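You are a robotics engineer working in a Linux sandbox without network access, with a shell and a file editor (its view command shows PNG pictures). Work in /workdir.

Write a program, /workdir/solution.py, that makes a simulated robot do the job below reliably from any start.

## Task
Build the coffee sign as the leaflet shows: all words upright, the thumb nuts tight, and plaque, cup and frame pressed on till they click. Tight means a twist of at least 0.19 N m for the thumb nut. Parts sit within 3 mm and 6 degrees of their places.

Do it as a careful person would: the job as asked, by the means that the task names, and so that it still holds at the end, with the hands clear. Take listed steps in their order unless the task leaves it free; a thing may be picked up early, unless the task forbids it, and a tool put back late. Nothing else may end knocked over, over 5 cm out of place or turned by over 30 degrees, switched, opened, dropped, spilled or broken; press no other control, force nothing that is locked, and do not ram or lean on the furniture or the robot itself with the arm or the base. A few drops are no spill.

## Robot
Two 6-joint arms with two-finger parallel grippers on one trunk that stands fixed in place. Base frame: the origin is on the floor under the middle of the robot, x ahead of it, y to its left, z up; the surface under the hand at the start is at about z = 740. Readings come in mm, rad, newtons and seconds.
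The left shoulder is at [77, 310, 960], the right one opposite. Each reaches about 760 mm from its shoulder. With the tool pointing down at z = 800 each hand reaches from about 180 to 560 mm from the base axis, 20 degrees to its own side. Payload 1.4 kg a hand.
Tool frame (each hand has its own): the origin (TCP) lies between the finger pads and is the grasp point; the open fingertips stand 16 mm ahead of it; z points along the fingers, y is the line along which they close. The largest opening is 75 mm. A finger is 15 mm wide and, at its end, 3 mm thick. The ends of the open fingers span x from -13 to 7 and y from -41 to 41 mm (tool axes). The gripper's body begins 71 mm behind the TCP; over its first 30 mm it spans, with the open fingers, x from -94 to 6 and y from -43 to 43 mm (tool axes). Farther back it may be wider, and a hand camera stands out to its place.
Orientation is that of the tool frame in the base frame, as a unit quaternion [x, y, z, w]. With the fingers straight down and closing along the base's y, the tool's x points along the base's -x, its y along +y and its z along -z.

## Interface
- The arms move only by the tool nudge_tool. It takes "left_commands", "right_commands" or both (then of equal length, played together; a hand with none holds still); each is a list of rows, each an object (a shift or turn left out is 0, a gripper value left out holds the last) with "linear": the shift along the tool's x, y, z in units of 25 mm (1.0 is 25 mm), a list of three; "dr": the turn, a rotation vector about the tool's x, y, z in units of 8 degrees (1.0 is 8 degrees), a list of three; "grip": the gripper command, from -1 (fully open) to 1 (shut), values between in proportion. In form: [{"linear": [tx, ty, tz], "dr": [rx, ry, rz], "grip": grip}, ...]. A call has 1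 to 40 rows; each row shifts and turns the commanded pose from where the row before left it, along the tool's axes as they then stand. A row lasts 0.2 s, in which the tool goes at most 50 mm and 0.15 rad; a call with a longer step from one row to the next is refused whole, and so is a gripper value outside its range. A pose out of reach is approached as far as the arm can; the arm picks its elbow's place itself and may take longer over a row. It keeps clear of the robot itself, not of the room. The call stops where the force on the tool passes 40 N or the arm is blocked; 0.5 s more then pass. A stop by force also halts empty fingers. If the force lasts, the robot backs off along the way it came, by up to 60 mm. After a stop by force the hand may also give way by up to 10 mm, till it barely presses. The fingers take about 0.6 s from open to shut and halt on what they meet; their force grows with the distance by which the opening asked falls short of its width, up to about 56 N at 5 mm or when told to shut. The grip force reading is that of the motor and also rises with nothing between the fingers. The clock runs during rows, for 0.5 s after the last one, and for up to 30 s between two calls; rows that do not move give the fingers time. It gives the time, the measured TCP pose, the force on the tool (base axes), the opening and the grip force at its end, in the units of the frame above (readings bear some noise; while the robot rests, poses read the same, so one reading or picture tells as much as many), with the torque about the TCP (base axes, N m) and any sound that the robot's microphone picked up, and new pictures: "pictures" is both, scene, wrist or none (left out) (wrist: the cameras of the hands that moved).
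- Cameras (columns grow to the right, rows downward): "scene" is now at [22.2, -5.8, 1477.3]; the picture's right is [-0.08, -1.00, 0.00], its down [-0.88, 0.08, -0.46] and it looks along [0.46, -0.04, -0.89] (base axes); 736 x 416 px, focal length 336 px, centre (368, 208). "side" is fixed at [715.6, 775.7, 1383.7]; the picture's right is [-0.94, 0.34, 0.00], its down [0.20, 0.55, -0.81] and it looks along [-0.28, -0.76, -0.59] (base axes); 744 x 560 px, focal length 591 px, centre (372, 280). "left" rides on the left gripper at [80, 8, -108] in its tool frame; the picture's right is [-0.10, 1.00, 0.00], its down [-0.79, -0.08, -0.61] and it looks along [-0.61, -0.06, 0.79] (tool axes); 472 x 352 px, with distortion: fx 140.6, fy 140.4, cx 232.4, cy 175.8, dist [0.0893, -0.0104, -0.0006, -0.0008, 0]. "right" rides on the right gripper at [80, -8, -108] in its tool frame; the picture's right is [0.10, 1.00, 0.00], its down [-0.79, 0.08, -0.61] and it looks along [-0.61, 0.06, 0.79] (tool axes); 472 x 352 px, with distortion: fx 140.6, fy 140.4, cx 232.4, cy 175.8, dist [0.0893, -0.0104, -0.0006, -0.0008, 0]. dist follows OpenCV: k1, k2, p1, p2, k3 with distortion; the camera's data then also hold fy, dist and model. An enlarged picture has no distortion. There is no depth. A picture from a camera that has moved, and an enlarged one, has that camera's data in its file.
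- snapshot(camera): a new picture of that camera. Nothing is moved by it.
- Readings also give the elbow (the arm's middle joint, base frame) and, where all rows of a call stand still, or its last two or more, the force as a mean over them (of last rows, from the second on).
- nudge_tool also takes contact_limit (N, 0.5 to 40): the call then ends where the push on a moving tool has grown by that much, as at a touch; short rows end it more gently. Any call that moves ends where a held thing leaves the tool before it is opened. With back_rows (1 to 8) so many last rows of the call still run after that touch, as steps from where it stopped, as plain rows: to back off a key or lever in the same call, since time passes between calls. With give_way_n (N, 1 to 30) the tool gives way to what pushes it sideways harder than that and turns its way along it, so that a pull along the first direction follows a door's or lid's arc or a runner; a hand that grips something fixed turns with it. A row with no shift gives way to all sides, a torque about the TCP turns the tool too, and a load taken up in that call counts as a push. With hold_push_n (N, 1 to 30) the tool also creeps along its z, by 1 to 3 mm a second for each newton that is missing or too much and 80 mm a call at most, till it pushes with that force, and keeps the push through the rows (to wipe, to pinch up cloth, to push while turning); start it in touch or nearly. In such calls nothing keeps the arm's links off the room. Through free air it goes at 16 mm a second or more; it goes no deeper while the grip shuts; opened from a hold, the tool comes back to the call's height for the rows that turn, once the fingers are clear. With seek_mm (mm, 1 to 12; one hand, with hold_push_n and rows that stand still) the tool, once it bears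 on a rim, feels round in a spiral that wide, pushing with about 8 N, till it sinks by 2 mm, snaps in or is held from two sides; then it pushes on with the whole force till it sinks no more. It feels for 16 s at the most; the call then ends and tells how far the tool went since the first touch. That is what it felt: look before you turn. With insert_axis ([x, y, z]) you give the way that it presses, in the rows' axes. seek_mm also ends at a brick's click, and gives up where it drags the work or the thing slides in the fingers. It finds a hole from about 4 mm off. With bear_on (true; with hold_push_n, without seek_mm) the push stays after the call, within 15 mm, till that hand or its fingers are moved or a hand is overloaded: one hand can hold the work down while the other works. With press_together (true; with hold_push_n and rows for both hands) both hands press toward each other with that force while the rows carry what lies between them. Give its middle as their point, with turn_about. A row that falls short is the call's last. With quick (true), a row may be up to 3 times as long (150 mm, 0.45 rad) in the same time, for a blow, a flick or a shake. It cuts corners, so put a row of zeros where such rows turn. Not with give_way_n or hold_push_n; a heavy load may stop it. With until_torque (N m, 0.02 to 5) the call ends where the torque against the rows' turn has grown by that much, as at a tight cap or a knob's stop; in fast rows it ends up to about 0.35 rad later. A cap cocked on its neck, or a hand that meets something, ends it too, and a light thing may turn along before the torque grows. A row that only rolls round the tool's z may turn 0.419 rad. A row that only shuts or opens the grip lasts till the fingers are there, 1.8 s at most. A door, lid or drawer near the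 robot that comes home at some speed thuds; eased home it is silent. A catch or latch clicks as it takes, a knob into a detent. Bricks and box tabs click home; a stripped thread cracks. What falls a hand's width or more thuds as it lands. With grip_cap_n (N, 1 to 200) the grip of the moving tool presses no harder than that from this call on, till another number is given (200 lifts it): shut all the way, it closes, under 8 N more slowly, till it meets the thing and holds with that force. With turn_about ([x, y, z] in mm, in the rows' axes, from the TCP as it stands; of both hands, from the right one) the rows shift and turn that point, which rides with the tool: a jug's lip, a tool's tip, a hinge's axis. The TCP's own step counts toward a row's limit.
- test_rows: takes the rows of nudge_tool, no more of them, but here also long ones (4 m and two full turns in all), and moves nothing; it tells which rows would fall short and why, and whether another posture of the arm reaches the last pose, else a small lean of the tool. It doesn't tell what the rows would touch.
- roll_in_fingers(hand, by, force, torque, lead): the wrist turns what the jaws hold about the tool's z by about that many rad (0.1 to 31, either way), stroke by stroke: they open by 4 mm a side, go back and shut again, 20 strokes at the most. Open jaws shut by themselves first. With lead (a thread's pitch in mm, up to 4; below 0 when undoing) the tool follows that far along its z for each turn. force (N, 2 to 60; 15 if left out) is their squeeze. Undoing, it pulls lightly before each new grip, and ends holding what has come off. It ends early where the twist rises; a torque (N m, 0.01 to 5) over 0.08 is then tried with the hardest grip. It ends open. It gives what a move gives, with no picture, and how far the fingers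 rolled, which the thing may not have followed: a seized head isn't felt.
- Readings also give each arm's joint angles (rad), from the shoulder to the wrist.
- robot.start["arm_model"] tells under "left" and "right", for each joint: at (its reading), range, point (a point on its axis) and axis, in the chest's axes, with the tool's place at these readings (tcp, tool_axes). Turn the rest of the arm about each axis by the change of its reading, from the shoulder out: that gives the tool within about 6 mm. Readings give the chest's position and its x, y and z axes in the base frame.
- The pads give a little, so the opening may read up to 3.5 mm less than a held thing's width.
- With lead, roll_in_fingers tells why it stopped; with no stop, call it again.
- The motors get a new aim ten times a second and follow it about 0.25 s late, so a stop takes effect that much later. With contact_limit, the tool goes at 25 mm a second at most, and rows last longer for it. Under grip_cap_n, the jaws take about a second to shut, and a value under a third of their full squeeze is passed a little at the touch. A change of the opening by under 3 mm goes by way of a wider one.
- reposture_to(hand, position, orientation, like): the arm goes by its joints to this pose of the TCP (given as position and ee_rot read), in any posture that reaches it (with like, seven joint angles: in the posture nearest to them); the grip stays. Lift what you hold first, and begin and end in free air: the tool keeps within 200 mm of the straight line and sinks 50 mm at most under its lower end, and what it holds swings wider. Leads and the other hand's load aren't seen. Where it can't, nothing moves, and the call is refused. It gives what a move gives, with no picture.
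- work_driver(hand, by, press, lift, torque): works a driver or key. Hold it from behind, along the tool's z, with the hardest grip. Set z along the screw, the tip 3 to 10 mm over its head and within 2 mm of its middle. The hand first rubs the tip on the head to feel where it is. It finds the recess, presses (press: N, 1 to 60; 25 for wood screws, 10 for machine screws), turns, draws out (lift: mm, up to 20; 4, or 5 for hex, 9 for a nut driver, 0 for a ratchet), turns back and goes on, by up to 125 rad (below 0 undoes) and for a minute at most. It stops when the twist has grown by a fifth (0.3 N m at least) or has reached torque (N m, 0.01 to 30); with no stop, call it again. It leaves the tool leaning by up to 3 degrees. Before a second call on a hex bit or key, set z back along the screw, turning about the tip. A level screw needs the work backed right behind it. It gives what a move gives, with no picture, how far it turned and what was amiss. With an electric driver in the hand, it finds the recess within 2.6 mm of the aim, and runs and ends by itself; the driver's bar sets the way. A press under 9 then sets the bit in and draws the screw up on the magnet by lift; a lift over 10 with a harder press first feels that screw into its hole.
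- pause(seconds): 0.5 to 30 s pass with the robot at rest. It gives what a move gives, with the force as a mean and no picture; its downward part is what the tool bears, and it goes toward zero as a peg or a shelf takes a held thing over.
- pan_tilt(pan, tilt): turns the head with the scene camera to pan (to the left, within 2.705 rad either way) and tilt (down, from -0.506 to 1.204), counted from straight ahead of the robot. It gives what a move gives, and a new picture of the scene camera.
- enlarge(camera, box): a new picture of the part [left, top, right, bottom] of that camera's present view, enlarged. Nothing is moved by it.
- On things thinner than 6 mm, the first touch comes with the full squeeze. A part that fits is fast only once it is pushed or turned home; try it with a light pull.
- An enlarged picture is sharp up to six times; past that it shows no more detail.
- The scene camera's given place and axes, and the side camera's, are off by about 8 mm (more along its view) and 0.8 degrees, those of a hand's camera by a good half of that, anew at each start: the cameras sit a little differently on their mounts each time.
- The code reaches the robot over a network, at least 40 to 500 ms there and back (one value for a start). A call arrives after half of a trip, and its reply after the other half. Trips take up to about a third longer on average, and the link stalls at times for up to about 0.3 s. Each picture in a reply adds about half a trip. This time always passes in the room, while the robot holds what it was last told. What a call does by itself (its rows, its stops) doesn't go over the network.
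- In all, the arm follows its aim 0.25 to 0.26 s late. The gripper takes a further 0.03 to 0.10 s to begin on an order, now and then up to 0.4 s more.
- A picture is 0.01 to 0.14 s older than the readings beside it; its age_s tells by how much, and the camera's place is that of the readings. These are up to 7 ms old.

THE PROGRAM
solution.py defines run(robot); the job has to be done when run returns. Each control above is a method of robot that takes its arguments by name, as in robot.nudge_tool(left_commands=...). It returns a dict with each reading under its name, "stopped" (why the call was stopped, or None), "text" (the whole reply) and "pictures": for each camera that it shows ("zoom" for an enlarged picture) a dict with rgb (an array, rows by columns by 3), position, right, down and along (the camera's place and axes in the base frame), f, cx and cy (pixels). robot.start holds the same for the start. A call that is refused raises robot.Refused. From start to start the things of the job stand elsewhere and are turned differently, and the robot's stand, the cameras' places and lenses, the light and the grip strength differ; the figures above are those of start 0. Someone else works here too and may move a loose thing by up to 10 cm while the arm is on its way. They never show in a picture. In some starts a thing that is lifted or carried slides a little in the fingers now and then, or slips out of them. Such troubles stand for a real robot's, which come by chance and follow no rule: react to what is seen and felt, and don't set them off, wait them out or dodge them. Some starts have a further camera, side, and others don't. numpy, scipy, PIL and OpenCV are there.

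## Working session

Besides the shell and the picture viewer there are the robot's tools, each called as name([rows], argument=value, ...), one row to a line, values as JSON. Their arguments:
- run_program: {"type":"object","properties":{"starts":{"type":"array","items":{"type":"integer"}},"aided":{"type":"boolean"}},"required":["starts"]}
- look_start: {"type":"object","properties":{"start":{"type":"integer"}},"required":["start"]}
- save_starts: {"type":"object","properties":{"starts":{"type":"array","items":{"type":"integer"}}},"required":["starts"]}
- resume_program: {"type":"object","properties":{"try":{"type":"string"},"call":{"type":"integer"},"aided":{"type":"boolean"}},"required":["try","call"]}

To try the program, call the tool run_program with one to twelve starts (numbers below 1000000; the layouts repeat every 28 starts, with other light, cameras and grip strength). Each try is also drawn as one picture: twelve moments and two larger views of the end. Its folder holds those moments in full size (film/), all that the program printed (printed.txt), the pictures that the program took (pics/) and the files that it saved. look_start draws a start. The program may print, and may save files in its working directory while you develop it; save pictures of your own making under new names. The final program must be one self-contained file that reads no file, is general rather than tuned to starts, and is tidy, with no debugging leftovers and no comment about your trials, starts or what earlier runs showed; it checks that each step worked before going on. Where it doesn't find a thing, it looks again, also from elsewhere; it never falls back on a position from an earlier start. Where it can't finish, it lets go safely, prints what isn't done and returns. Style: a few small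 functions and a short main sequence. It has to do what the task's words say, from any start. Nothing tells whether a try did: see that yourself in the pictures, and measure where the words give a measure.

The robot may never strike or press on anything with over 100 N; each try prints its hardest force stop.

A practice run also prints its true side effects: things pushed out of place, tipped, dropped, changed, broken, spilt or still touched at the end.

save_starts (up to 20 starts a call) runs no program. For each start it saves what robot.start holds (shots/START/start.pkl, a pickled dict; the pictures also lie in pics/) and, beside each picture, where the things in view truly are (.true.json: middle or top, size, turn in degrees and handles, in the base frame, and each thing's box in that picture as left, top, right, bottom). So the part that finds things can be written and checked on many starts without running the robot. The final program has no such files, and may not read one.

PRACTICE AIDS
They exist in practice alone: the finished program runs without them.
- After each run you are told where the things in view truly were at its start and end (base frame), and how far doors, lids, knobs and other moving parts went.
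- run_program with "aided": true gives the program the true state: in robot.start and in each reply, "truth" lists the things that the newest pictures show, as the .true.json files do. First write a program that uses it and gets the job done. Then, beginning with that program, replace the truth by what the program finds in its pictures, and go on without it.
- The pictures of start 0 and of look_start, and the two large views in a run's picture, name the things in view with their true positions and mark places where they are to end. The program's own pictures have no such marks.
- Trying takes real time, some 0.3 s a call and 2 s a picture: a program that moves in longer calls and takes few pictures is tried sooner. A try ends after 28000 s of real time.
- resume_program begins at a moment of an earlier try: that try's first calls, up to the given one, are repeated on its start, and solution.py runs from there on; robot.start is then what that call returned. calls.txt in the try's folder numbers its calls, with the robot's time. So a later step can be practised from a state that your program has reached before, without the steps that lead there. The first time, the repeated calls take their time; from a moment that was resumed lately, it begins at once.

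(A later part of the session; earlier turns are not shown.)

View /tmp/m.png

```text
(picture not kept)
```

```bash
cd /workdir && wc -l src/*.py && cat src/a_geom.py src/b_shape.py src/c_kit.py
```

```text
   81 src/a_geom.py
   79 src/b_shape.py
   48 src/c_kit.py
  222 src/d_fit.py
  103 src/f_kin.py
  150 src/g_arm.py
   36 src/h_map.py
  122 src/i_find.py
  129 src/k_bench.py
   57 src/l_survey.py
   99 src/m_plan.py
  159 src/p_act.py
  167 src/r_build.py
   19 src/z_main.py
 1471 total
"""Builds the coffee tag sign: tags, thumb nuts, plaque, cup and frame, in the leaflet's order.

Everything is located by fitting the edges of simple solid models to enlarged pictures.
Lengths are in mm, angles in rad, poses are 4 x 4 matrices.
"""
import contextlib
import itertools

import cv2
import numpy as np
from scipy import linalg, ndimage, optimize
from scipy.spatial import ConvexHull
from scipy.spatial.transform import Rotation

DEG = np.pi / 180
TABLE = 740.0


class Failure(Exception):
    """A step did not work."""


# ---------------------------------------------------------------- poses

def pose(shift=(0, 0, 0), turn=(0, 0, 0)):
    T = np.eye(4)
    T[:3, :3] = Rotation.from_rotvec(turn).as_matrix()
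    T[:3, 3] = shift
    return T


def flat(x, y, yaw=0.0, z=TABLE):
    return pose((x, y, z), (0, 0, yaw))


def inv(T):
    return np.linalg.inv(T)


def twist(T):
    """A pose as six numbers: its shift and its rotation vector."""
    return np.r_[T[:3, 3], Rotation.from_matrix(T[:3, :3]).as_rotvec()]


def untwist(six):
    return pose(six[:3], six[3:])


def between(start, end, shift, turn):
    """Poses that lead straight from one to another in steps of at most this shift and turn."""
    way = twist(inv(start) @ end)
    count = int(max(length(way[:3]) / shift, length(way[3:]) / turn)) + 1
    return [start @ untwist(way * (k + 1) / count) for k in range(count)]


def apply(T, points):
    return np.asarray(points, float) @ T[:3, :3].T + T[:3, 3]


def raised(T, height):
    return pose((0, 0, height)) @ T


def yaw_of(T):
    return np.arctan2(T[1, 0], T[0, 0])


def adjoint(T):
    """Takes a small motion from the axes of a pose to the axes that the pose is given in."""
    R = T[:3, :3]
    return np.block([[R, np.cross(T[:3, 3], R.T).T], [0 * R, R]])


def unit(v):
    return v / (np.linalg.norm(v, axis=-1, keepdims=True) + 1e-12)


def length(v):
    return np.linalg.norm(v, axis=-1)


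# ---------------------------------------------------------------- solid models

WARM, DARK, LIGHT, PLAIN, FINGER = range(5)     # how a surface differs from what is seen behind it


def circle(x, y, radius, corners=16):
    angles = np.arange(corners) * 2 * np.pi / corners
    return np.c_[x + radius * np.cos(angles), y + radius * np.sin(angles)]


def rectangle(x0, x1, y0, y1):
    return np.array([(x0, y0), (x1, y0), (x1, y1), (x0, y1)], float)


def prism(outline, *heights):
    return np.array([(x, y, z) for z in heights for x, y in outline], float)


def hull_edges(corners):
    """The edges of a convex solid: both ends and the normals of the two faces that meet there."""
    hull = ConvexHull(corners)
    for face, neighbours in enumerate(hull.neighbors):
        for k, other in enumerate(neighbours):
            normals = hull.equations[[face, other], :3]
            if face < other and normals[0] @ normals[1] < 0.9999:
                yield (*corners[np.delete(hull.simplices[face], k)], *normals[np.argsort(-normals[:, 2])])


def hole_edges(x, y, z, radius):
    rim = prism(circle(x, y, radius, 24), z)
    for a, b in zip(rim, np.roll(rim, 1, axis=0)):
        yield a, b, np.array([0, 0, 1.0]), unit(np.array([x, y, z]) - (a + b) / 2)


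class Shape:
    """Convex solids, each given as (corners, shade), with round holes; keeps points along their edges."""

    def __init__(self, solids, holes=(), spacing=2.0):
        edges = [(edge, shade, k) for k, (corners, shade) in enumerate(solids) for edge in hull_edges(corners)]
        edges += [(edge, LIGHT, -1) for hole in holes for edge in hole_edges(*hole)]
        rows = []
        for (a, b, upper, lower), shade, k in edges:
            count = max(1, round(length(b - a) / spacing))
            rows += [np.r_[a + (b - a) * (i + 0.5) / count, (b - a) / count, upper, lower, shade, k]
                     for i in range(count)]
        rows = np.array(rows)
        self.points, self.steps, self.upper, self.lower = np.split(rows[:, :12], 4, axis=1)
        self.shade, self.solid = rows[:, 12:].T.astype(int)
        self.solids = [corners for corners, _ in solids]
        self.faces = [np.unique(ConvexHull(corners).equations.round(5), axis=0) for corners in self.solids]
        self.corners = np.vstack(self.solids)
        self.outline = self.corners[ConvexHull(self.corners[:, :2]).vertices, :2]

    def hides(self, eye, points, margin):
        """Which points lie behind the shape, grown by the margin, as seen from the eye."""
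        hidden = np.zeros(len(points), bool)
        rays = eye - points
        for corners, faces in zip(self.solids, self.faces):
            middle = corners.mean(0)
            near = np.flatnonzero(length(np.cross(middle - points, unit(rays)))
                                  < length(corners - middle).max() + 2 * abs(margin))
            gap = points[near] @ faces[:, :3].T + faces[:, 3] - margin
            rate = rays[near] @ faces[:, :3].T + 1e-9
            enter = np.where(rate < 0, -gap / rate, 0).max(1, initial=0)
            leave = np.where(rate > 0, -gap / rate, 1).min(1, initial=1)
            hidden[near] |= enter < leave
        return hidden

    def edges_seen(self, eye):
        """The edge points that show from the eye, and whether each lies on the shape's outline."""
        rays = eye - self.points
        upper, lower = (rays * self.upper).sum(1) > 0, (rays * self.lower).sum(1) > 0
        sharp = (self.upper * self.lower).sum(1) < 0.5
        seen = np.flatnonzero((upper != lower) | (upper & sharp))
        beside = self.points[seen] + (0.7, 0.7, -0.15) * unit(self.upper[seen] + self.lower[seen])
        seen = seen[np.where(self.solid[seen] < 0, upper[seen], ~self.hides(eye, beside, -0.05))]
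        return seen, (upper != lower)[seen]


# ---------------------------------------------------------------- the kit

BOARD_TOP, PEG_TOP, THREAD_TOP, STUD_TOP = 14.0, 21.5, 31.0, 37.0
TAG_THICK, THICK = 10.4, 13.6
STUDS = [(x, 57.0) for x in (-78.0, 0, 78.0)]
TAG_PEGS = [(x, -20.0) for x, _ in STUDS]
SNAP_PEGS = ([(sx * 100.0, sy * 92.7) for sx in (-1, 1) for sy in (-1, 1)]
             + [(sx * 132.7, sy * 55.0) for sx in (-1, 1) for sy in (-1, 1)]
             + [(-77.0, -62.0), (13.0, -62.0), (71.0, -60.0), (85.0, -60.0)])
TAG_HOLE = 38.0


def pin(x, y, top, radius, tip):
    return np.r_[prism(circle(x, y, radius), BOARD_TOP, top - 1.7), prism(circle(x, y, tip), top)], WARM


BOARD = Shape([(prism(rectangle(-140, 140, -100, 100), 0, BOARD_TOP), DARK)]
              + [pin(x, y, STUD_TOP, 3.0, 2.0) for x, y in STUDS]
              + [pin(x, y, BOARD_TOP + 5.5, 2.88, 1.4) for x, y in TAG_PEGS]
              + [pin(x, y, PEG_TOP, 2.88, 1.4) for x, y in SNAP_PEGS], spacing=4.0)
TAG = Shape([(prism([(-28, -54), (28, -54), (28, 30), (12, 54), (-12, 54), (-28, 30)], 0, TAG_THICK), WARM)],
            holes=[(0, TAG_HOLE, TAG_THICK, 3.55)])
NUT = Shape([(prism(circle(0, 0, 13, 12), 3.8, THICK), LIGHT)], holes=[(0, 0, THICK, 3.35)], spacing=1.5)
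PLAQUE = Shape([(prism(rectangle(-68, 68, -12, 12), 0, THICK), LIGHT)])
CUP = Shape([(prism(rectangle(-14, 14, -11, 11), 0, THICK), WARM),
             (prism(rectangle(-19.4, 19.4, -15, -11), 0, THICK), WARM),
             (prism(circle(18.6, 2, 7.3, 24), 0, THICK), WARM)], holes=[(18.6, 2, THICK, 4.0)], spacing=1.5)
LONG_RAIL = Shape([(prism(rectangle(-140, 140, -7.45, 7.45), 0, 14), WARM)], spacing=2.5)
SHORT_RAIL = Shape([(prism(rectangle(-84.7, 84.7, -7.45, 7.45), 0, 14), WARM)], spacing=2.5)


def seats(x, y, yaws=(0,), z=BOARD_TOP):
    return np.array([flat(x, y, yaw * DEG, z) for yaw in yaws])


# The parts in the leaflet's order: name, shape, and the poses on the board that are right for it.
WORDS = dict(zip(("CO", "FF", "EE"), STUDS))
PARTS = [*((f"{word} tag", TAG, seats(x, y - TAG_HOLE)) for word, (x, y) in WORDS.items()),
         *((f"{word} nut", NUT, seats(x, y, range(0, 360, 30), THREAD_TOP)) for word, (x, y) in WORDS.items()),
         ("cup", CUP, seats(78, -60)),
         ("plaque", PLAQUE, seats(-32, -62)),
         ("upper rail", LONG_RAIL, seats(0, 92.7, (0, 180))),
         ("lower rail", LONG_RAIL, seats(0, -92.7, (0, 180))),
         ("left rail", SHORT_RAIL, seats(-132.7, 0, (90, -90))),
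         ("right rail", SHORT_RAIL, seats(132.7, 0, (90, -90)))]
PLAQUE_INK = [(23, 0.5), (-28, 3), (-8, -1), (3, -4.5), (-49, -5)]      # printed spots whose opposites are blank
```

```bash
cd /workdir && cat src/d_fit.py src/f_kin.py src/g_arm.py
```

```text
# ---------------------------------------------------------------- fitting models to pictures

class Body:
    """Something with a pose, relative to its parent if it has one, and maybe with a shape."""

    def __init__(self, local, shape=None, parent=None, name=""):
        self.local, self.shape, self.parent, self.name = local, shape, parent, name

    @property
    def pose(self):
        return self.local if self.parent is None else self.parent.pose @ self.local

    def attach(self, parent):
        self.local, self.parent = (self.pose if parent is None else inv(parent.pose) @ self.pose), parent

    def rides_on(self, other):
        return self is other or (self.parent is not None and self.parent.rides_on(other))


def camera_pose(picture):
    T = np.eye(4)
    T[:3, :3] = Rotation.from_matrix(np.c_[picture["right"], picture["down"], picture["along"]]).as_matrix()
    T[:3, 3] = picture["position"]
    return T


def sample(image, pixels):
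    """The image's values at a two-dimensional array of pixel positions."""
    return cv2.remap(image, pixels.astype(np.float32), None, cv2.INTER_LINEAR, borderMode=cv2.BORDER_REPLICATE)


class View:
    """An undistorted picture together with the body of the camera that took it."""

    def __init__(self, picture, camera):
        self.camera, self.f, self.screens = camera, picture["f"], []
        self.centre = np.array([picture["cx"], picture["cy"]]) - 0.5
        self.image = cv2.GaussianBlur(np.float32(picture["rgb"]), (0, 0), 0.7)
        self.size = np.array(self.image.shape[1::-1])

    def project(self, points):
        p = apply(inv(self.camera.pose), points)
        return self.f * p[..., :2] / np.maximum(p[..., 2:], 1e-3) + self.centre

    def contains(self, pixels, border=4):
        return ((pixels > border) & (pixels < self.size - 1 - border)).all(-1)


def warmth(colour):
    return np.log((colour[..., 0] + 12) / (colour[..., 2] + 12))


def lightness(colour):
    return np.log(colour.mean(-1) + 12)


class Trace:
    """A body's visible edge points in one view, each with the picture's edges that lie across it."""

    def __init__(self, view, body, others):
        self.view, self.body = view, body
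        shape, T, eye = body.shape, body.pose, view.camera.pose[:3, 3]
        seen, outer = shape.edges_seen(apply(inv(T), eye))
        points = apply(T, shape.points[seen])
        keep = view.contains(view.project(points))
        for other in others:
            if other is not body and keep.any():
                back = inv(other.pose)
                keep[keep] = ~other.shape.hides(apply(back, eye), apply(back, points[keep]), 0.4)
        seen, outer, points = seen[keep], outer[keep], points[keep]
        self.seen, self.pixels = seen, view.project(points)
        along = view.project(points + shape.steps[seen] @ T[:3, :3].T) - self.pixels
        self.span = np.minimum(length(along), 8)
        outward = np.where(outer[:, None] & (shape.solid[seen, None] >= 0),
                           shape.lower[seen] + shape.upper[seen], shape.lower[seen])
        outward = view.project(points + 0.1 * outward @ T[:3, :3].T) - self.pixels
        self.across = unit(along) @ np.array([[0, 1], [-1, 0]])
        self.across *= np.where((self.across * outward).sum(1) < 0, -1, 1)[:, None]
        self.span *= np.where(shape.shade[seen] == DARK, np.where(shape.points[seen, 2] < 1, 0.1, 0.5), 1)
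        self.span *= outer | (shape.shade[seen] != FINGER)
        self.shade = np.where(outer | (shape.solid[seen] < 0), shape.shade[seen], PLAIN)

    def find_edges(self, reach):
        """Sets offsets and merits: where the strongest few edges cross each point's normal, and how good they are."""
        steps = np.arange(-reach, reach + 1.0)
        line = self.pixels[:, None] + steps[:, None] * self.across[:, None]
        side = (self.across @ np.array([[0, 1.2], [-1.2, 0]]))[:, None]
        colour = sum(sample(self.view.image, line + k * side) for k in (-1, 0, 1)) / 3
        slope = length(np.gradient(colour, axis=1))
        inner, outer = np.roll(colour, 2, axis=1), np.roll(colour, -2, axis=1)
        warmer, lighter = warmth(inner) - warmth(outer), lightness(inner) - lightness(outer)
        cue = np.choose(self.shade[:, None],
                        [warmer / 0.08, 0.7 - lighter, np.maximum(lighter, warmer) / 0.08, 0.7 + lighter, 1])
        contrast = (slope - np.minimum(np.roll(slope, 3, axis=1), np.roll(slope, -3, axis=1))) / (length(colour) + 40)
        merit = contrast ** 2 / (contrast ** 2 + 0.03 ** 2) * np.clip(cue, 0.15, 1)
        merit *= (slope == ndimage.maximum_filter1d(slope, 5, axis=1)) & (abs(steps) < reach - 1)
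        before, after = np.roll(slope, 1, axis=1), np.roll(slope, -1, axis=1)
        fine = np.clip(0.5 * (after - before) / np.maximum(2 * slope - before - after, 1e-6), -0.5, 0.5)
        best = np.argsort(-merit, axis=1)[:, :5]
        self.offsets = np.take_along_axis(steps + fine, best, axis=1)
        self.merits = np.take_along_axis(merit, best, axis=1)

    def points(self):
        return apply(self.body.pose, self.body.shape.points[self.seen])

    def match(self, blur):
        """For each point the distance to its likeliest edge (px), and the belief that it has one."""
        moved = ((self.view.project(self.points()) - self.pixels) * self.across).sum(1)
        gaps = self.offsets - moved[:, None]
        odds = self.merits * np.exp(-0.5 * (gaps / blur) ** 2)
        best = np.arange(len(gaps)), odds.argmax(1)
        return gaps[best], odds[best] / (odds[best] + 0.15) * 1.15

    def slopes(self, mover, way):
        """How far each point goes along a way in the picture (px) for each of a body's six small motions."""
        sign = self.body.rides_on(mover) - self.view.camera.rides_on(mover)
        if not sign:
            return np.zeros((len(way), 6))
        camera, points = self.view.camera.pose, self.points()
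        p = apply(inv(camera), points)
        pull = np.c_[way, -(way * p[:, :2]).sum(1) / p[:, 2]] * self.view.f / p[:, 2:]
        pull = pull @ camera[:3, :3].T @ mover.pose[:3, :3]
        return sign * np.c_[pull, np.cross(apply(inv(mover.pose), points), pull)]


def traces_of(views, bodies, screens):
    traces = [Trace(view, body, [*bodies, *screens, *view.screens]) for view in views for body in bodies]
    return [trace for trace in traces if len(trace.seen)]


def search(view, bodies, mover, doubt, screens=()):
    """Coarse alignment: tries many poses of one body and keeps that whose outlines part the colours best."""
    traces = [t for t in traces_of([view], bodies, screens) if t.body.rides_on(mover) != view.camera.rides_on(mover)]
    if not traces:
        return
    pixels, across, shade, span = (np.concatenate([getattr(t, key) for t in traces])
                                   for key in ("pixels", "across", "shade", "span"))
    flow = np.stack([np.vstack([t.slopes(mover, way + 0 * t.pixels) for t in traces]) for way in np.eye(2)], 1)
    random, root = np.random.default_rng(0), np.linalg.cholesky(doubt)
    odds = span * (shade != PLAIN) + 1e-6
    some = random.choice(len(odds), 250, p=odds / odds.sum())
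    fields = np.dstack([warmth(view.image), lightness(view.image)])
    tries = random.normal(size=(4000, 6)) * 1.3
    for blur in (8, 8, 5, 5, 3, 3, 2, 1.5):
        soft = cv2.GaussianBlur(fields, (0, 0), blur)
        moved = pixels[some] + np.einsum("pak,tk->tpa", flow[some] @ root, tries, optimize=True)
        steps = sample(soft, moved - blur * across[some]) - sample(soft, moved + blur * across[some])
        steps = np.tanh((steps * np.float32([(8, 0), (0, -4), (6, 4), (0, 0), (0, 4)])[shade[some]]).sum(2))
        scores = np.where(shade[some] == FINGER, abs(steps), steps).mean(1) - 0.004 * (tries ** 2).sum(1)
        best = tries[np.argsort(-scores)[:60]]
        parents, plus, minus = best[random.integers(len(best), size=(3, 1200))]
        tries = np.r_[best, parents + (plus - minus) * random.uniform(0, 0.7, (1200, 1))]
    mover.local = mover.local @ untwist(root @ best[0])


class Fit:
    """Moves the free bodies till the models' edges lie on the pictures' edges.

    free gives each body that may move the covariance (in its own axes) of its present pose;
    screens only hide things; reach is how far off the edges may be at first (px).
    """

    def __init__(self, views, bodies, free, screens=(), reach=12):
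        self.free = list(free)
        self.priors = [body.local.copy() for body in free]
        self.information = self.firmness = linalg.block_diag(*map(inv, free.values()))
        blur = reach / 2
        while True:
            self.traces = traces_of(views, bodies, screens)
            for trace in self.traces:
                trace.find_edges(int(2.5 * blur) + 4)
            for shrink in (1, 1, 0.8, 0.65, 0.5) if free else ():
                self.step(max(blur * shrink, 0.8))
            if blur <= 1.5:
                break
            blur = max(blur / 2.5, 1.0)

    def step(self, blur):
        drift = np.concatenate([twist(inv(prior) @ body.local) for prior, body in zip(self.priors, self.free)])
        self.information, pull = self.firmness, -self.firmness @ drift
        for trace in self.traces:
            gaps, belief = trace.match(blur)
            slopes = np.hstack([trace.slopes(body, trace.across) for body in self.free])
            weighted = slopes.T * belief * trace.span / (8 * blur ** 2)
            self.information, pull = self.information + weighted @ slopes, pull + weighted @ gaps
        for body, six in zip(self.free, np.linalg.solve(self.information, pull).reshape(-1, 6)):
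            body.local = body.local @ untwist(six)

    def support(self, body):
        """The share of the visible edges of a body, and of what rides on it, that the pictures confirm."""
        traces = [t for t in self.traces if t.body.rides_on(body)]
        return sum(t.match(1.0)[1] @ t.span for t in traces) / (sum(t.span.sum() for t in traces) + 10)

    def quality(self, body):
        """Half the support, half how much of the body's outline has the right colours, its sides counting alike."""
        shares = np.zeros((2, 4))
        for t in self.traces:
            if t.body.rides_on(body):
                x, y, _ = (body.shape.upper + body.shape.lower)[t.seen].T
                sides, spans = (np.arctan2(y, x) * 2 / np.pi).round().astype(int) % 4, t.span * (t.shade != PLAIN)
                shares += np.bincount(sides, spans * (t.match(1.2)[1] > 0.75), 4), np.bincount(sides, spans, 4)
        return (self.support(body) + np.average(shares[0] / (shares[1] + 1), weights=np.clip(shares[1], 1, 20))) / 2

    def extent(self, body):
        """How long a body's visible edges are in the pictures (px)."""
        return sum(t.span.sum() for t in self.traces if t.body is body)

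    def covariance(self, body):
        k = 6 * self.free.index(body)
        return np.linalg.inv(self.information)[k:k + 6, k:k + 6]


def spread(shift, turn):
    """The covariance of a pose that may be off by so many mm and degrees."""
    return np.diag(np.r_[np.ones(3) * shift, np.ones(3) * turn * DEG] ** 2)


def sliding(shift, turn):
    """The spread of a thing that lies flat on the table."""
    return spread((shift, shift, 0.001), (0.0001, 0.0001, turn))


# ---------------------------------------------------------------- kinematics

SPARE_OPENING = 9.0
FINGERS_DOWN = np.diag([-1.0, 1, -1, 1])
JOINT_AXES = np.eye(3)[[2, 1, 1, 1, 0, 2]]
LINKS = np.array([(20, 0, 0), (0, 0, 264), (245, 0, 60), (0, 0, -74), (0, 0, 0), (-44, 0, -166.3)])
JOINT_RANGES = np.array([(-2.0, 2.0), (-1.53, 2.05), (-1.05, 1.48), (-3.1, -0.035), (-1.53, 1.53), (-2.05, 2.05)])


def shoulder(side):
    return np.array([60, 300.0 * side, 960])


def link_poses(side, joints):
    """The frames of the six joints and of the tool. side is 1 for the left arm, -1 for the right."""
    frames, T = [], pose(shoulder(side))
    for axis, link, angle in zip(JOINT_AXES, LINKS, joints):
        frames.append(T @ pose(turn=axis * angle))
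        T = frames[-1] @ pose(link)
    return frames + [T @ FINGERS_DOWN]


def joints_for(side, tools):
    """The joint angles for one tool pose or an array of them; out of reach, the elbow is straight."""
    wrist = tools[..., :3, :] @ (-44, 0, -166.3, 1) - shoulder(side)
    swing = np.arctan2(wrist[..., 1], wrist[..., 0])
    x, y, z = np.moveaxis(tools[..., :3, :3] * (-1, 1, -1), (-2, -1), (0, 1))
    x, y = np.cos(swing) * x + np.sin(swing) * y, np.cos(swing) * y - np.sin(swing) * x
    pitch = np.arctan2(x[2], z[2])
    out, up = length(wrist[..., :2]) - 20 + 74 * np.sin(pitch), wrist[..., 2] + 74 * np.cos(pitch)
    upper, fore = length(LINKS[1:3])
    bend = np.arccos(np.clip((out ** 2 + up ** 2 - upper ** 2 - fore ** 2) / (2 * upper * fore), -1, 1))
    lift = np.arctan2(out, up) - np.arctan2(fore * np.sin(bend), upper + fore * np.cos(bend))
    elbow = bend - np.arctan2(LINKS[2, 0], LINKS[2, 2])
    return np.stack([swing, lift, elbow, pitch - lift - elbow, -np.arcsin(np.clip(y[2], -1, 1)),
                     np.arctan2(y[0], y[1])], -1)


def leeway(joints):
    """How far the joint nearest to its end is from there; below zero the pose is out of reach."""
    return np.minimum(joints - JOINT_RANGES[:, 0], JOINT_RANGES[:, 1] - joints).min(-1)


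def finger_shapes(sign):
    """A finger's tip and the rest of it, with the pad at y = 0."""
    def solid(*levels):
        return np.vstack([prism(rectangle(back, 6.5, 0, sign * thick), z) for z, back, thick in levels]), FINGER
    return (Shape([solid((16, -4, 2.2), (-2, -21, 5.5))], spacing=1.0),
            Shape([solid((-2, -22, 6.5), (-42, -66, 31)), solid((-40, -93, 32), (-71, -93, 32))], spacing=9.0))


FINGERS = {sign: finger_shapes(sign) for sign in (-1, 1)}
PALM = Shape([(prism(rectangle(-94, 6, -46, 46), -56, -100), DARK), (prism(circle(-44, 0, 32, 8), -100, -170), DARK)],
             spacing=9.0)
STALK = Shape([(apply(pose((80, 0, -108), (0, -0.66, 0)), prism(rectangle(-23, 23, -30, 30), -36, 8)), DARK),
               (prism(rectangle(-20, 80, -14, 14), -110, -135), DARK)],
              spacing=9.0)
LIMBS = {2: Shape([(np.vstack([prism(rectangle(x - 45, x + 45, -50, 50), z - 50, z + 50)
                               for x, z in ((0, 10), (245, 60))]), DARK)], spacing=99.0),
         4: Shape([(prism(circle(0, 0, 55, 8), -60, 60), DARK)], spacing=99.0)}


def hand_points(opening):
    """Points all over the hand, in the tool's axes."""
    fingers = [shape.points[::every] + (0, sign * opening / 2, 0)
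               for sign, shapes in FINGERS.items() for shape, every in zip(shapes, (4, 1))]
    return np.vstack([*fingers, PALM.points[::3], STALK.points[::2]])


class Grips:
    """The ways to set the fingers on a thing: tool poses in the thing's axes, and what each costs.

    places tell where the fingertips may go, the best first. The hand may lean by some angles about an axis,
    as a rule the line along which the fingers close, so that their pads stay upright.
    """

    def __init__(self, width, places, yaws=range(15, 360, 30), axis=(0, 1, 0),
                 leans=(28, 22, 12, 0, -10, -20, -29, -37, -44)):
        poses, costs = [], []
        for (x, y, z), yaw, lean in itertools.product(places, yaws, leans):
            tool = pose(turn=np.multiply(axis, lean * DEG)) @ FINGERS_DOWN @ pose((-1, 0, -11))
            lowest = min(apply(tool, tip.corners)[:, 2].min() for tip, _ in FINGERS.values())
            poses.append(flat(x, y, yaw * DEG, z - lowest) @ tool)
            costs.append((lean / 25) ** 2 + (length(np.subtract((x, y), places[0][:2])) / 30) ** 2)
        self.poses, self.costs = np.array(poses), np.array(costs)
        self.width, self.opening = width, width + SPARE_OPENING if width else 0


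def along(*offsets, height=2.0):
    return [(0, 0, height)] + [(sign * offset, 0, height) for offset in offsets for sign in (-1, 1)]


GRIPS = {TAG: Grips(56, [(0, y, 2) for y in (0, 20, -20, -40)], (-90, 90)),
         NUT: Grips(25.1, along(height=4.5)),
         PLAQUE: Grips(24, along(25, 50), (0, 180)),
         CUP: Grips(26, [(0, -2, 2)], (0, 180)),
         LONG_RAIL: Grips(15, along(30, 60, 90), (0, 180)),
         SHORT_RAIL: Grips(15, along(30, 60), (0, 180))}
HANDLES = [Grips(6, [(*STUDS[1], BOARD_TOP + 3)]), Grips(6, [(*SNAP_PEGS[9], BOARD_TOP + 1)])]
OVER_PEGS = {shape: [Grips(0, [(x, 0, THICK + 2)]) for x in pegs] for shape, pegs
             in ((CUP, [0]), (PLAQUE, [-45, 45]), (LONG_RAIL, [-100, 100]), (SHORT_RAIL, [-55, 55]))}


# ---------------------------------------------------------------- cameras and arms

DETOUR = np.array([0.009, 0, 0, 0, 0.02, 0.02])     # takes up the slack of the joints that a descent leaves still


class Camera(Body):
    def __init__(self, robot, name, picture, local, parent=None):
        super().__init__(local, parent=parent, name=name)
        self.robot, self.f = robot, picture["f"]
        self.centre, self.size = np.array([picture["cx"], picture["cy"]]), np.array(picture["rgb"].shape[1::-1])

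    def enlarge(self, rays):
        """An enlarged view that holds these directions, each given as (right, down) per unit of depth."""
        pixels = np.clip(self.f * np.array(rays) + self.centre, 0, self.size)
        size = self.size * max(*np.ptp(pixels, axis=0) / self.size, 1 / 6)
        low = np.clip((pixels.min(0) + pixels.max(0) - size) / 2, 0, self.size - size)
        box = [round(edge) for edge in (*low, *(low + size))]
        return View(self.robot.enlarge(camera=self.name, box=box)["pictures"]["zoom"], self)

    def view_of(self, points, margin):
        """An enlarged view that holds these points, with a margin in mm."""
        p = apply(inv(self.pose), points)
        return self.enlarge(np.vstack([(p[:, :2] + m) / np.maximum(p[:, 2:], 20) for m in (-margin, margin)]))


class Arm:
    """One arm: its readings, what pictures have told about their errors, and its moves.

    tool.pose is where the tool truly is, read is where the robot thinks it is, aim is where it was told to go.
    """

    def __init__(self, robot, hand):
        self.robot, self.hand, self.side = robot, hand, 1 if hand == "left" else -1
        self.errors = np.zeros(18)      # of the joints' zeros, the shoulder's pose and the tool's pose
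        self.doubt = linalg.block_diag(np.eye(6) * (2 * DEG) ** 2, spread(9, 0.9), spread(1.5, 0.6))
        self.play = np.eye(4)
        self.tool = Body(np.eye(4))
        self.jaws = {sign: Body(np.eye(4), parent=self.tool) for sign in FINGERS}
        self.tips, self.hull = ([Body(np.eye(4), FINGERS[sign][k], jaw) for sign, jaw in self.jaws.items()]
                                for k in (0, 1))
        self.hull += [Body(np.eye(4), PALM, self.tool), *self.tips]
        self.heard = ""
        self.take(robot.start)
        self.aim, self.parked = self.read, False
        self.held, self.grip, self.grasp = None, None, None     # a part, the number of its grip, its pose in the hand
        picture = robot.start["pictures"][hand]
        self.camera = Camera(robot, hand, picture, inv(self.read) @ camera_pose(picture), self.tool)

    def take(self, reply):
        position, turn, self.opening, self.force, self.torque = (
            np.array(reply[f"{self.hand}_{key}"]) for key in ("position", "ee_rot", "opening", "ft_force", "ft_torque"))
        self.reply, self.read = reply, pose(position, Rotation.from_quat(turn).as_rotvec())
        self.tool.local = self.links()[-1] @ self.play
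        self.heard += "".join(line for line in reply["text"].splitlines() if "heard" in line)
        [note("   ", line) for line in reply["text"].splitlines() if "heard" in line]  #DEV
        for sign, jaw in self.jaws.items():
            jaw.local = pose((0, sign * self.opening / 2, 0))

    def footing(self):
        place = pose(shoulder(self.side))
        return place @ untwist(self.errors[6:12]) @ inv(place)

    def links(self):
        """Where the joints and the tool truly are, as far as the errors are known."""
        frames = link_poses(self.side, joints_for(self.side, self.read) + self.errors[:6])
        return self.footing() @ np.array([*frames[:-1], frames[-1] @ untwist(self.errors[12:])])

    def limbs(self):
        """What else of the arm hides things from the head's camera."""
        return [Body(self.tool.pose, STALK)] + [Body(self.links()[k], shape) for k, shape in LIMBS.items()]

    def joints_at(self, targets):
        """What the joints read when the tool truly is at a pose, or at each of an array of poses."""
        tools = inv(self.footing()) @ targets @ inv(untwist(self.errors[12:]) @ self.play)
        return joints_for(self.side, tools) - self.errors[:6]

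    def aim_for(self, target):
        return link_poses(self.side, self.joints_at(target))[-1]

    def forecast(self):
        """How the tool's pose depends on the errors, and its covariance."""
        *joints, tool = self.links()
        slopes = np.column_stack([*(adjoint(inv(tool) @ joint)[:, 3:] @ axis for joint, axis in zip(joints, JOINT_AXES)),
                                  adjoint(inv(tool) @ pose(shoulder(self.side))), np.eye(6)])
        return slopes, slopes @ self.doubt @ slopes.T + spread(0.9, 0.2)

    def learn(self, covariance):
        """Improves the errors from the tool's pose as a picture has just set it."""
        seen, (slopes, expected) = self.tool.local, self.forecast()
        gain = self.doubt @ slopes.T @ inv(expected)
        self.errors = self.errors + gain @ twist(inv(self.links()[-1]) @ seen)
        self.doubt = self.doubt - gain @ (expected - covariance) @ gain.T
        self.play = inv(self.links()[-1]) @ seen

    def send(self, rows, **options):
        """Plays rows; tells whether they ran to their end."""
        for first in range(0, len(rows), 40):
            self.take(self.robot.nudge_tool(**{self.hand + "_commands": rows[first:first + 40]}, **options))
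            if self.reply["stopped"]:
                note("STOP", self.reply["stopped"])  #DEV
                self.aim = self.read
                if self.held and self.opening < GRIPS[self.held.shape].width - 5:
                    raise Failure(f"the {self.held.name} slipped out of the fingers")
                return False
        return True

    def follow(self, aims, **options):
        aims = [aim for a, b in itertools.pairwise([self.aim, *aims]) for aim in between(a, b, 45, 0.145)]
        steps = [twist(inv(a) @ b) for a, b in itertools.pairwise([self.aim, *aims])]
        self.aim, self.parked = aims[-1], False
        return self.send([{"linear": (s[:3] / 25).tolist(), "dr": (s[3:] / (8 * DEG)).tolist()} for s in steps],
                         **options)

    def glide(self, target, pace=10.0):
        """Moves the tool along a straight line, by pace mm a row."""
        return self.follow(between(self.aim, self.aim_for(target), pace, 0.1))

    def route(self, corners):
        """Aims, one for each row, that lead straight through these sets of joint angles."""
        aims = []
        for a, b in itertools.pairwise(corners):
            rough = [link_poses(self.side, joints)[-1] for joints in np.linspace(a, b, 6)]
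            steps = np.array([twist(inv(p) @ q) for p, q in itertools.pairwise(rough)])
            count = int(5 * max(length(steps[:, :3]).max() / 36, length(steps[:, 3:]).max() / 0.13)) + 1
            aims += [link_poses(self.side, joints)[-1] for joints in np.linspace(a, b, count + 1)[1:]]
        return aims

    def trim(self, share):
        """Makes later moves allow for a share of what the tool now misses its aim by."""
        self.aim = self.aim @ untwist(share * twist(inv(self.aim) @ self.read))

    def settle(self, target, tolerance=0.4):
        """Brings the tool to a target in free air, always from above and from one side, for the joints' friction."""
        if leeway(self.joints_at(target)) < -0.01:
            raise Failure(f"the work has got out of the {self.hand} hand's reach")
        aim = self.aim_for(target)
        aside = [link_poses(self.side, joints_for(self.side, raised(aim, 8)) + share * DETOUR)[-1]
                 for share in (1, 1, 0.6, 0.3)]
        for _ in range(7):
            self.follow([raised(self.aim, max(aim[2, 3] + 8 - self.aim[2, 3], 0)), *aside,
                         *(raised(aim, height) for height in np.linspace(8, 0, 6))])
            off = (self.tool.pose - target)[:3, 3] * (1, 1, 0.4)
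            if length(off) < tolerance and length(twist(inv(self.tool.pose) @ target)[3:]) < tolerance * DEG:
                break
            self.trim(0.7 if length(off) < 1.5 else 1)

    def open_to(self, width):
        self.send([{"grip": float(np.clip(1 - width / 37.5, -1, 1))}])
```

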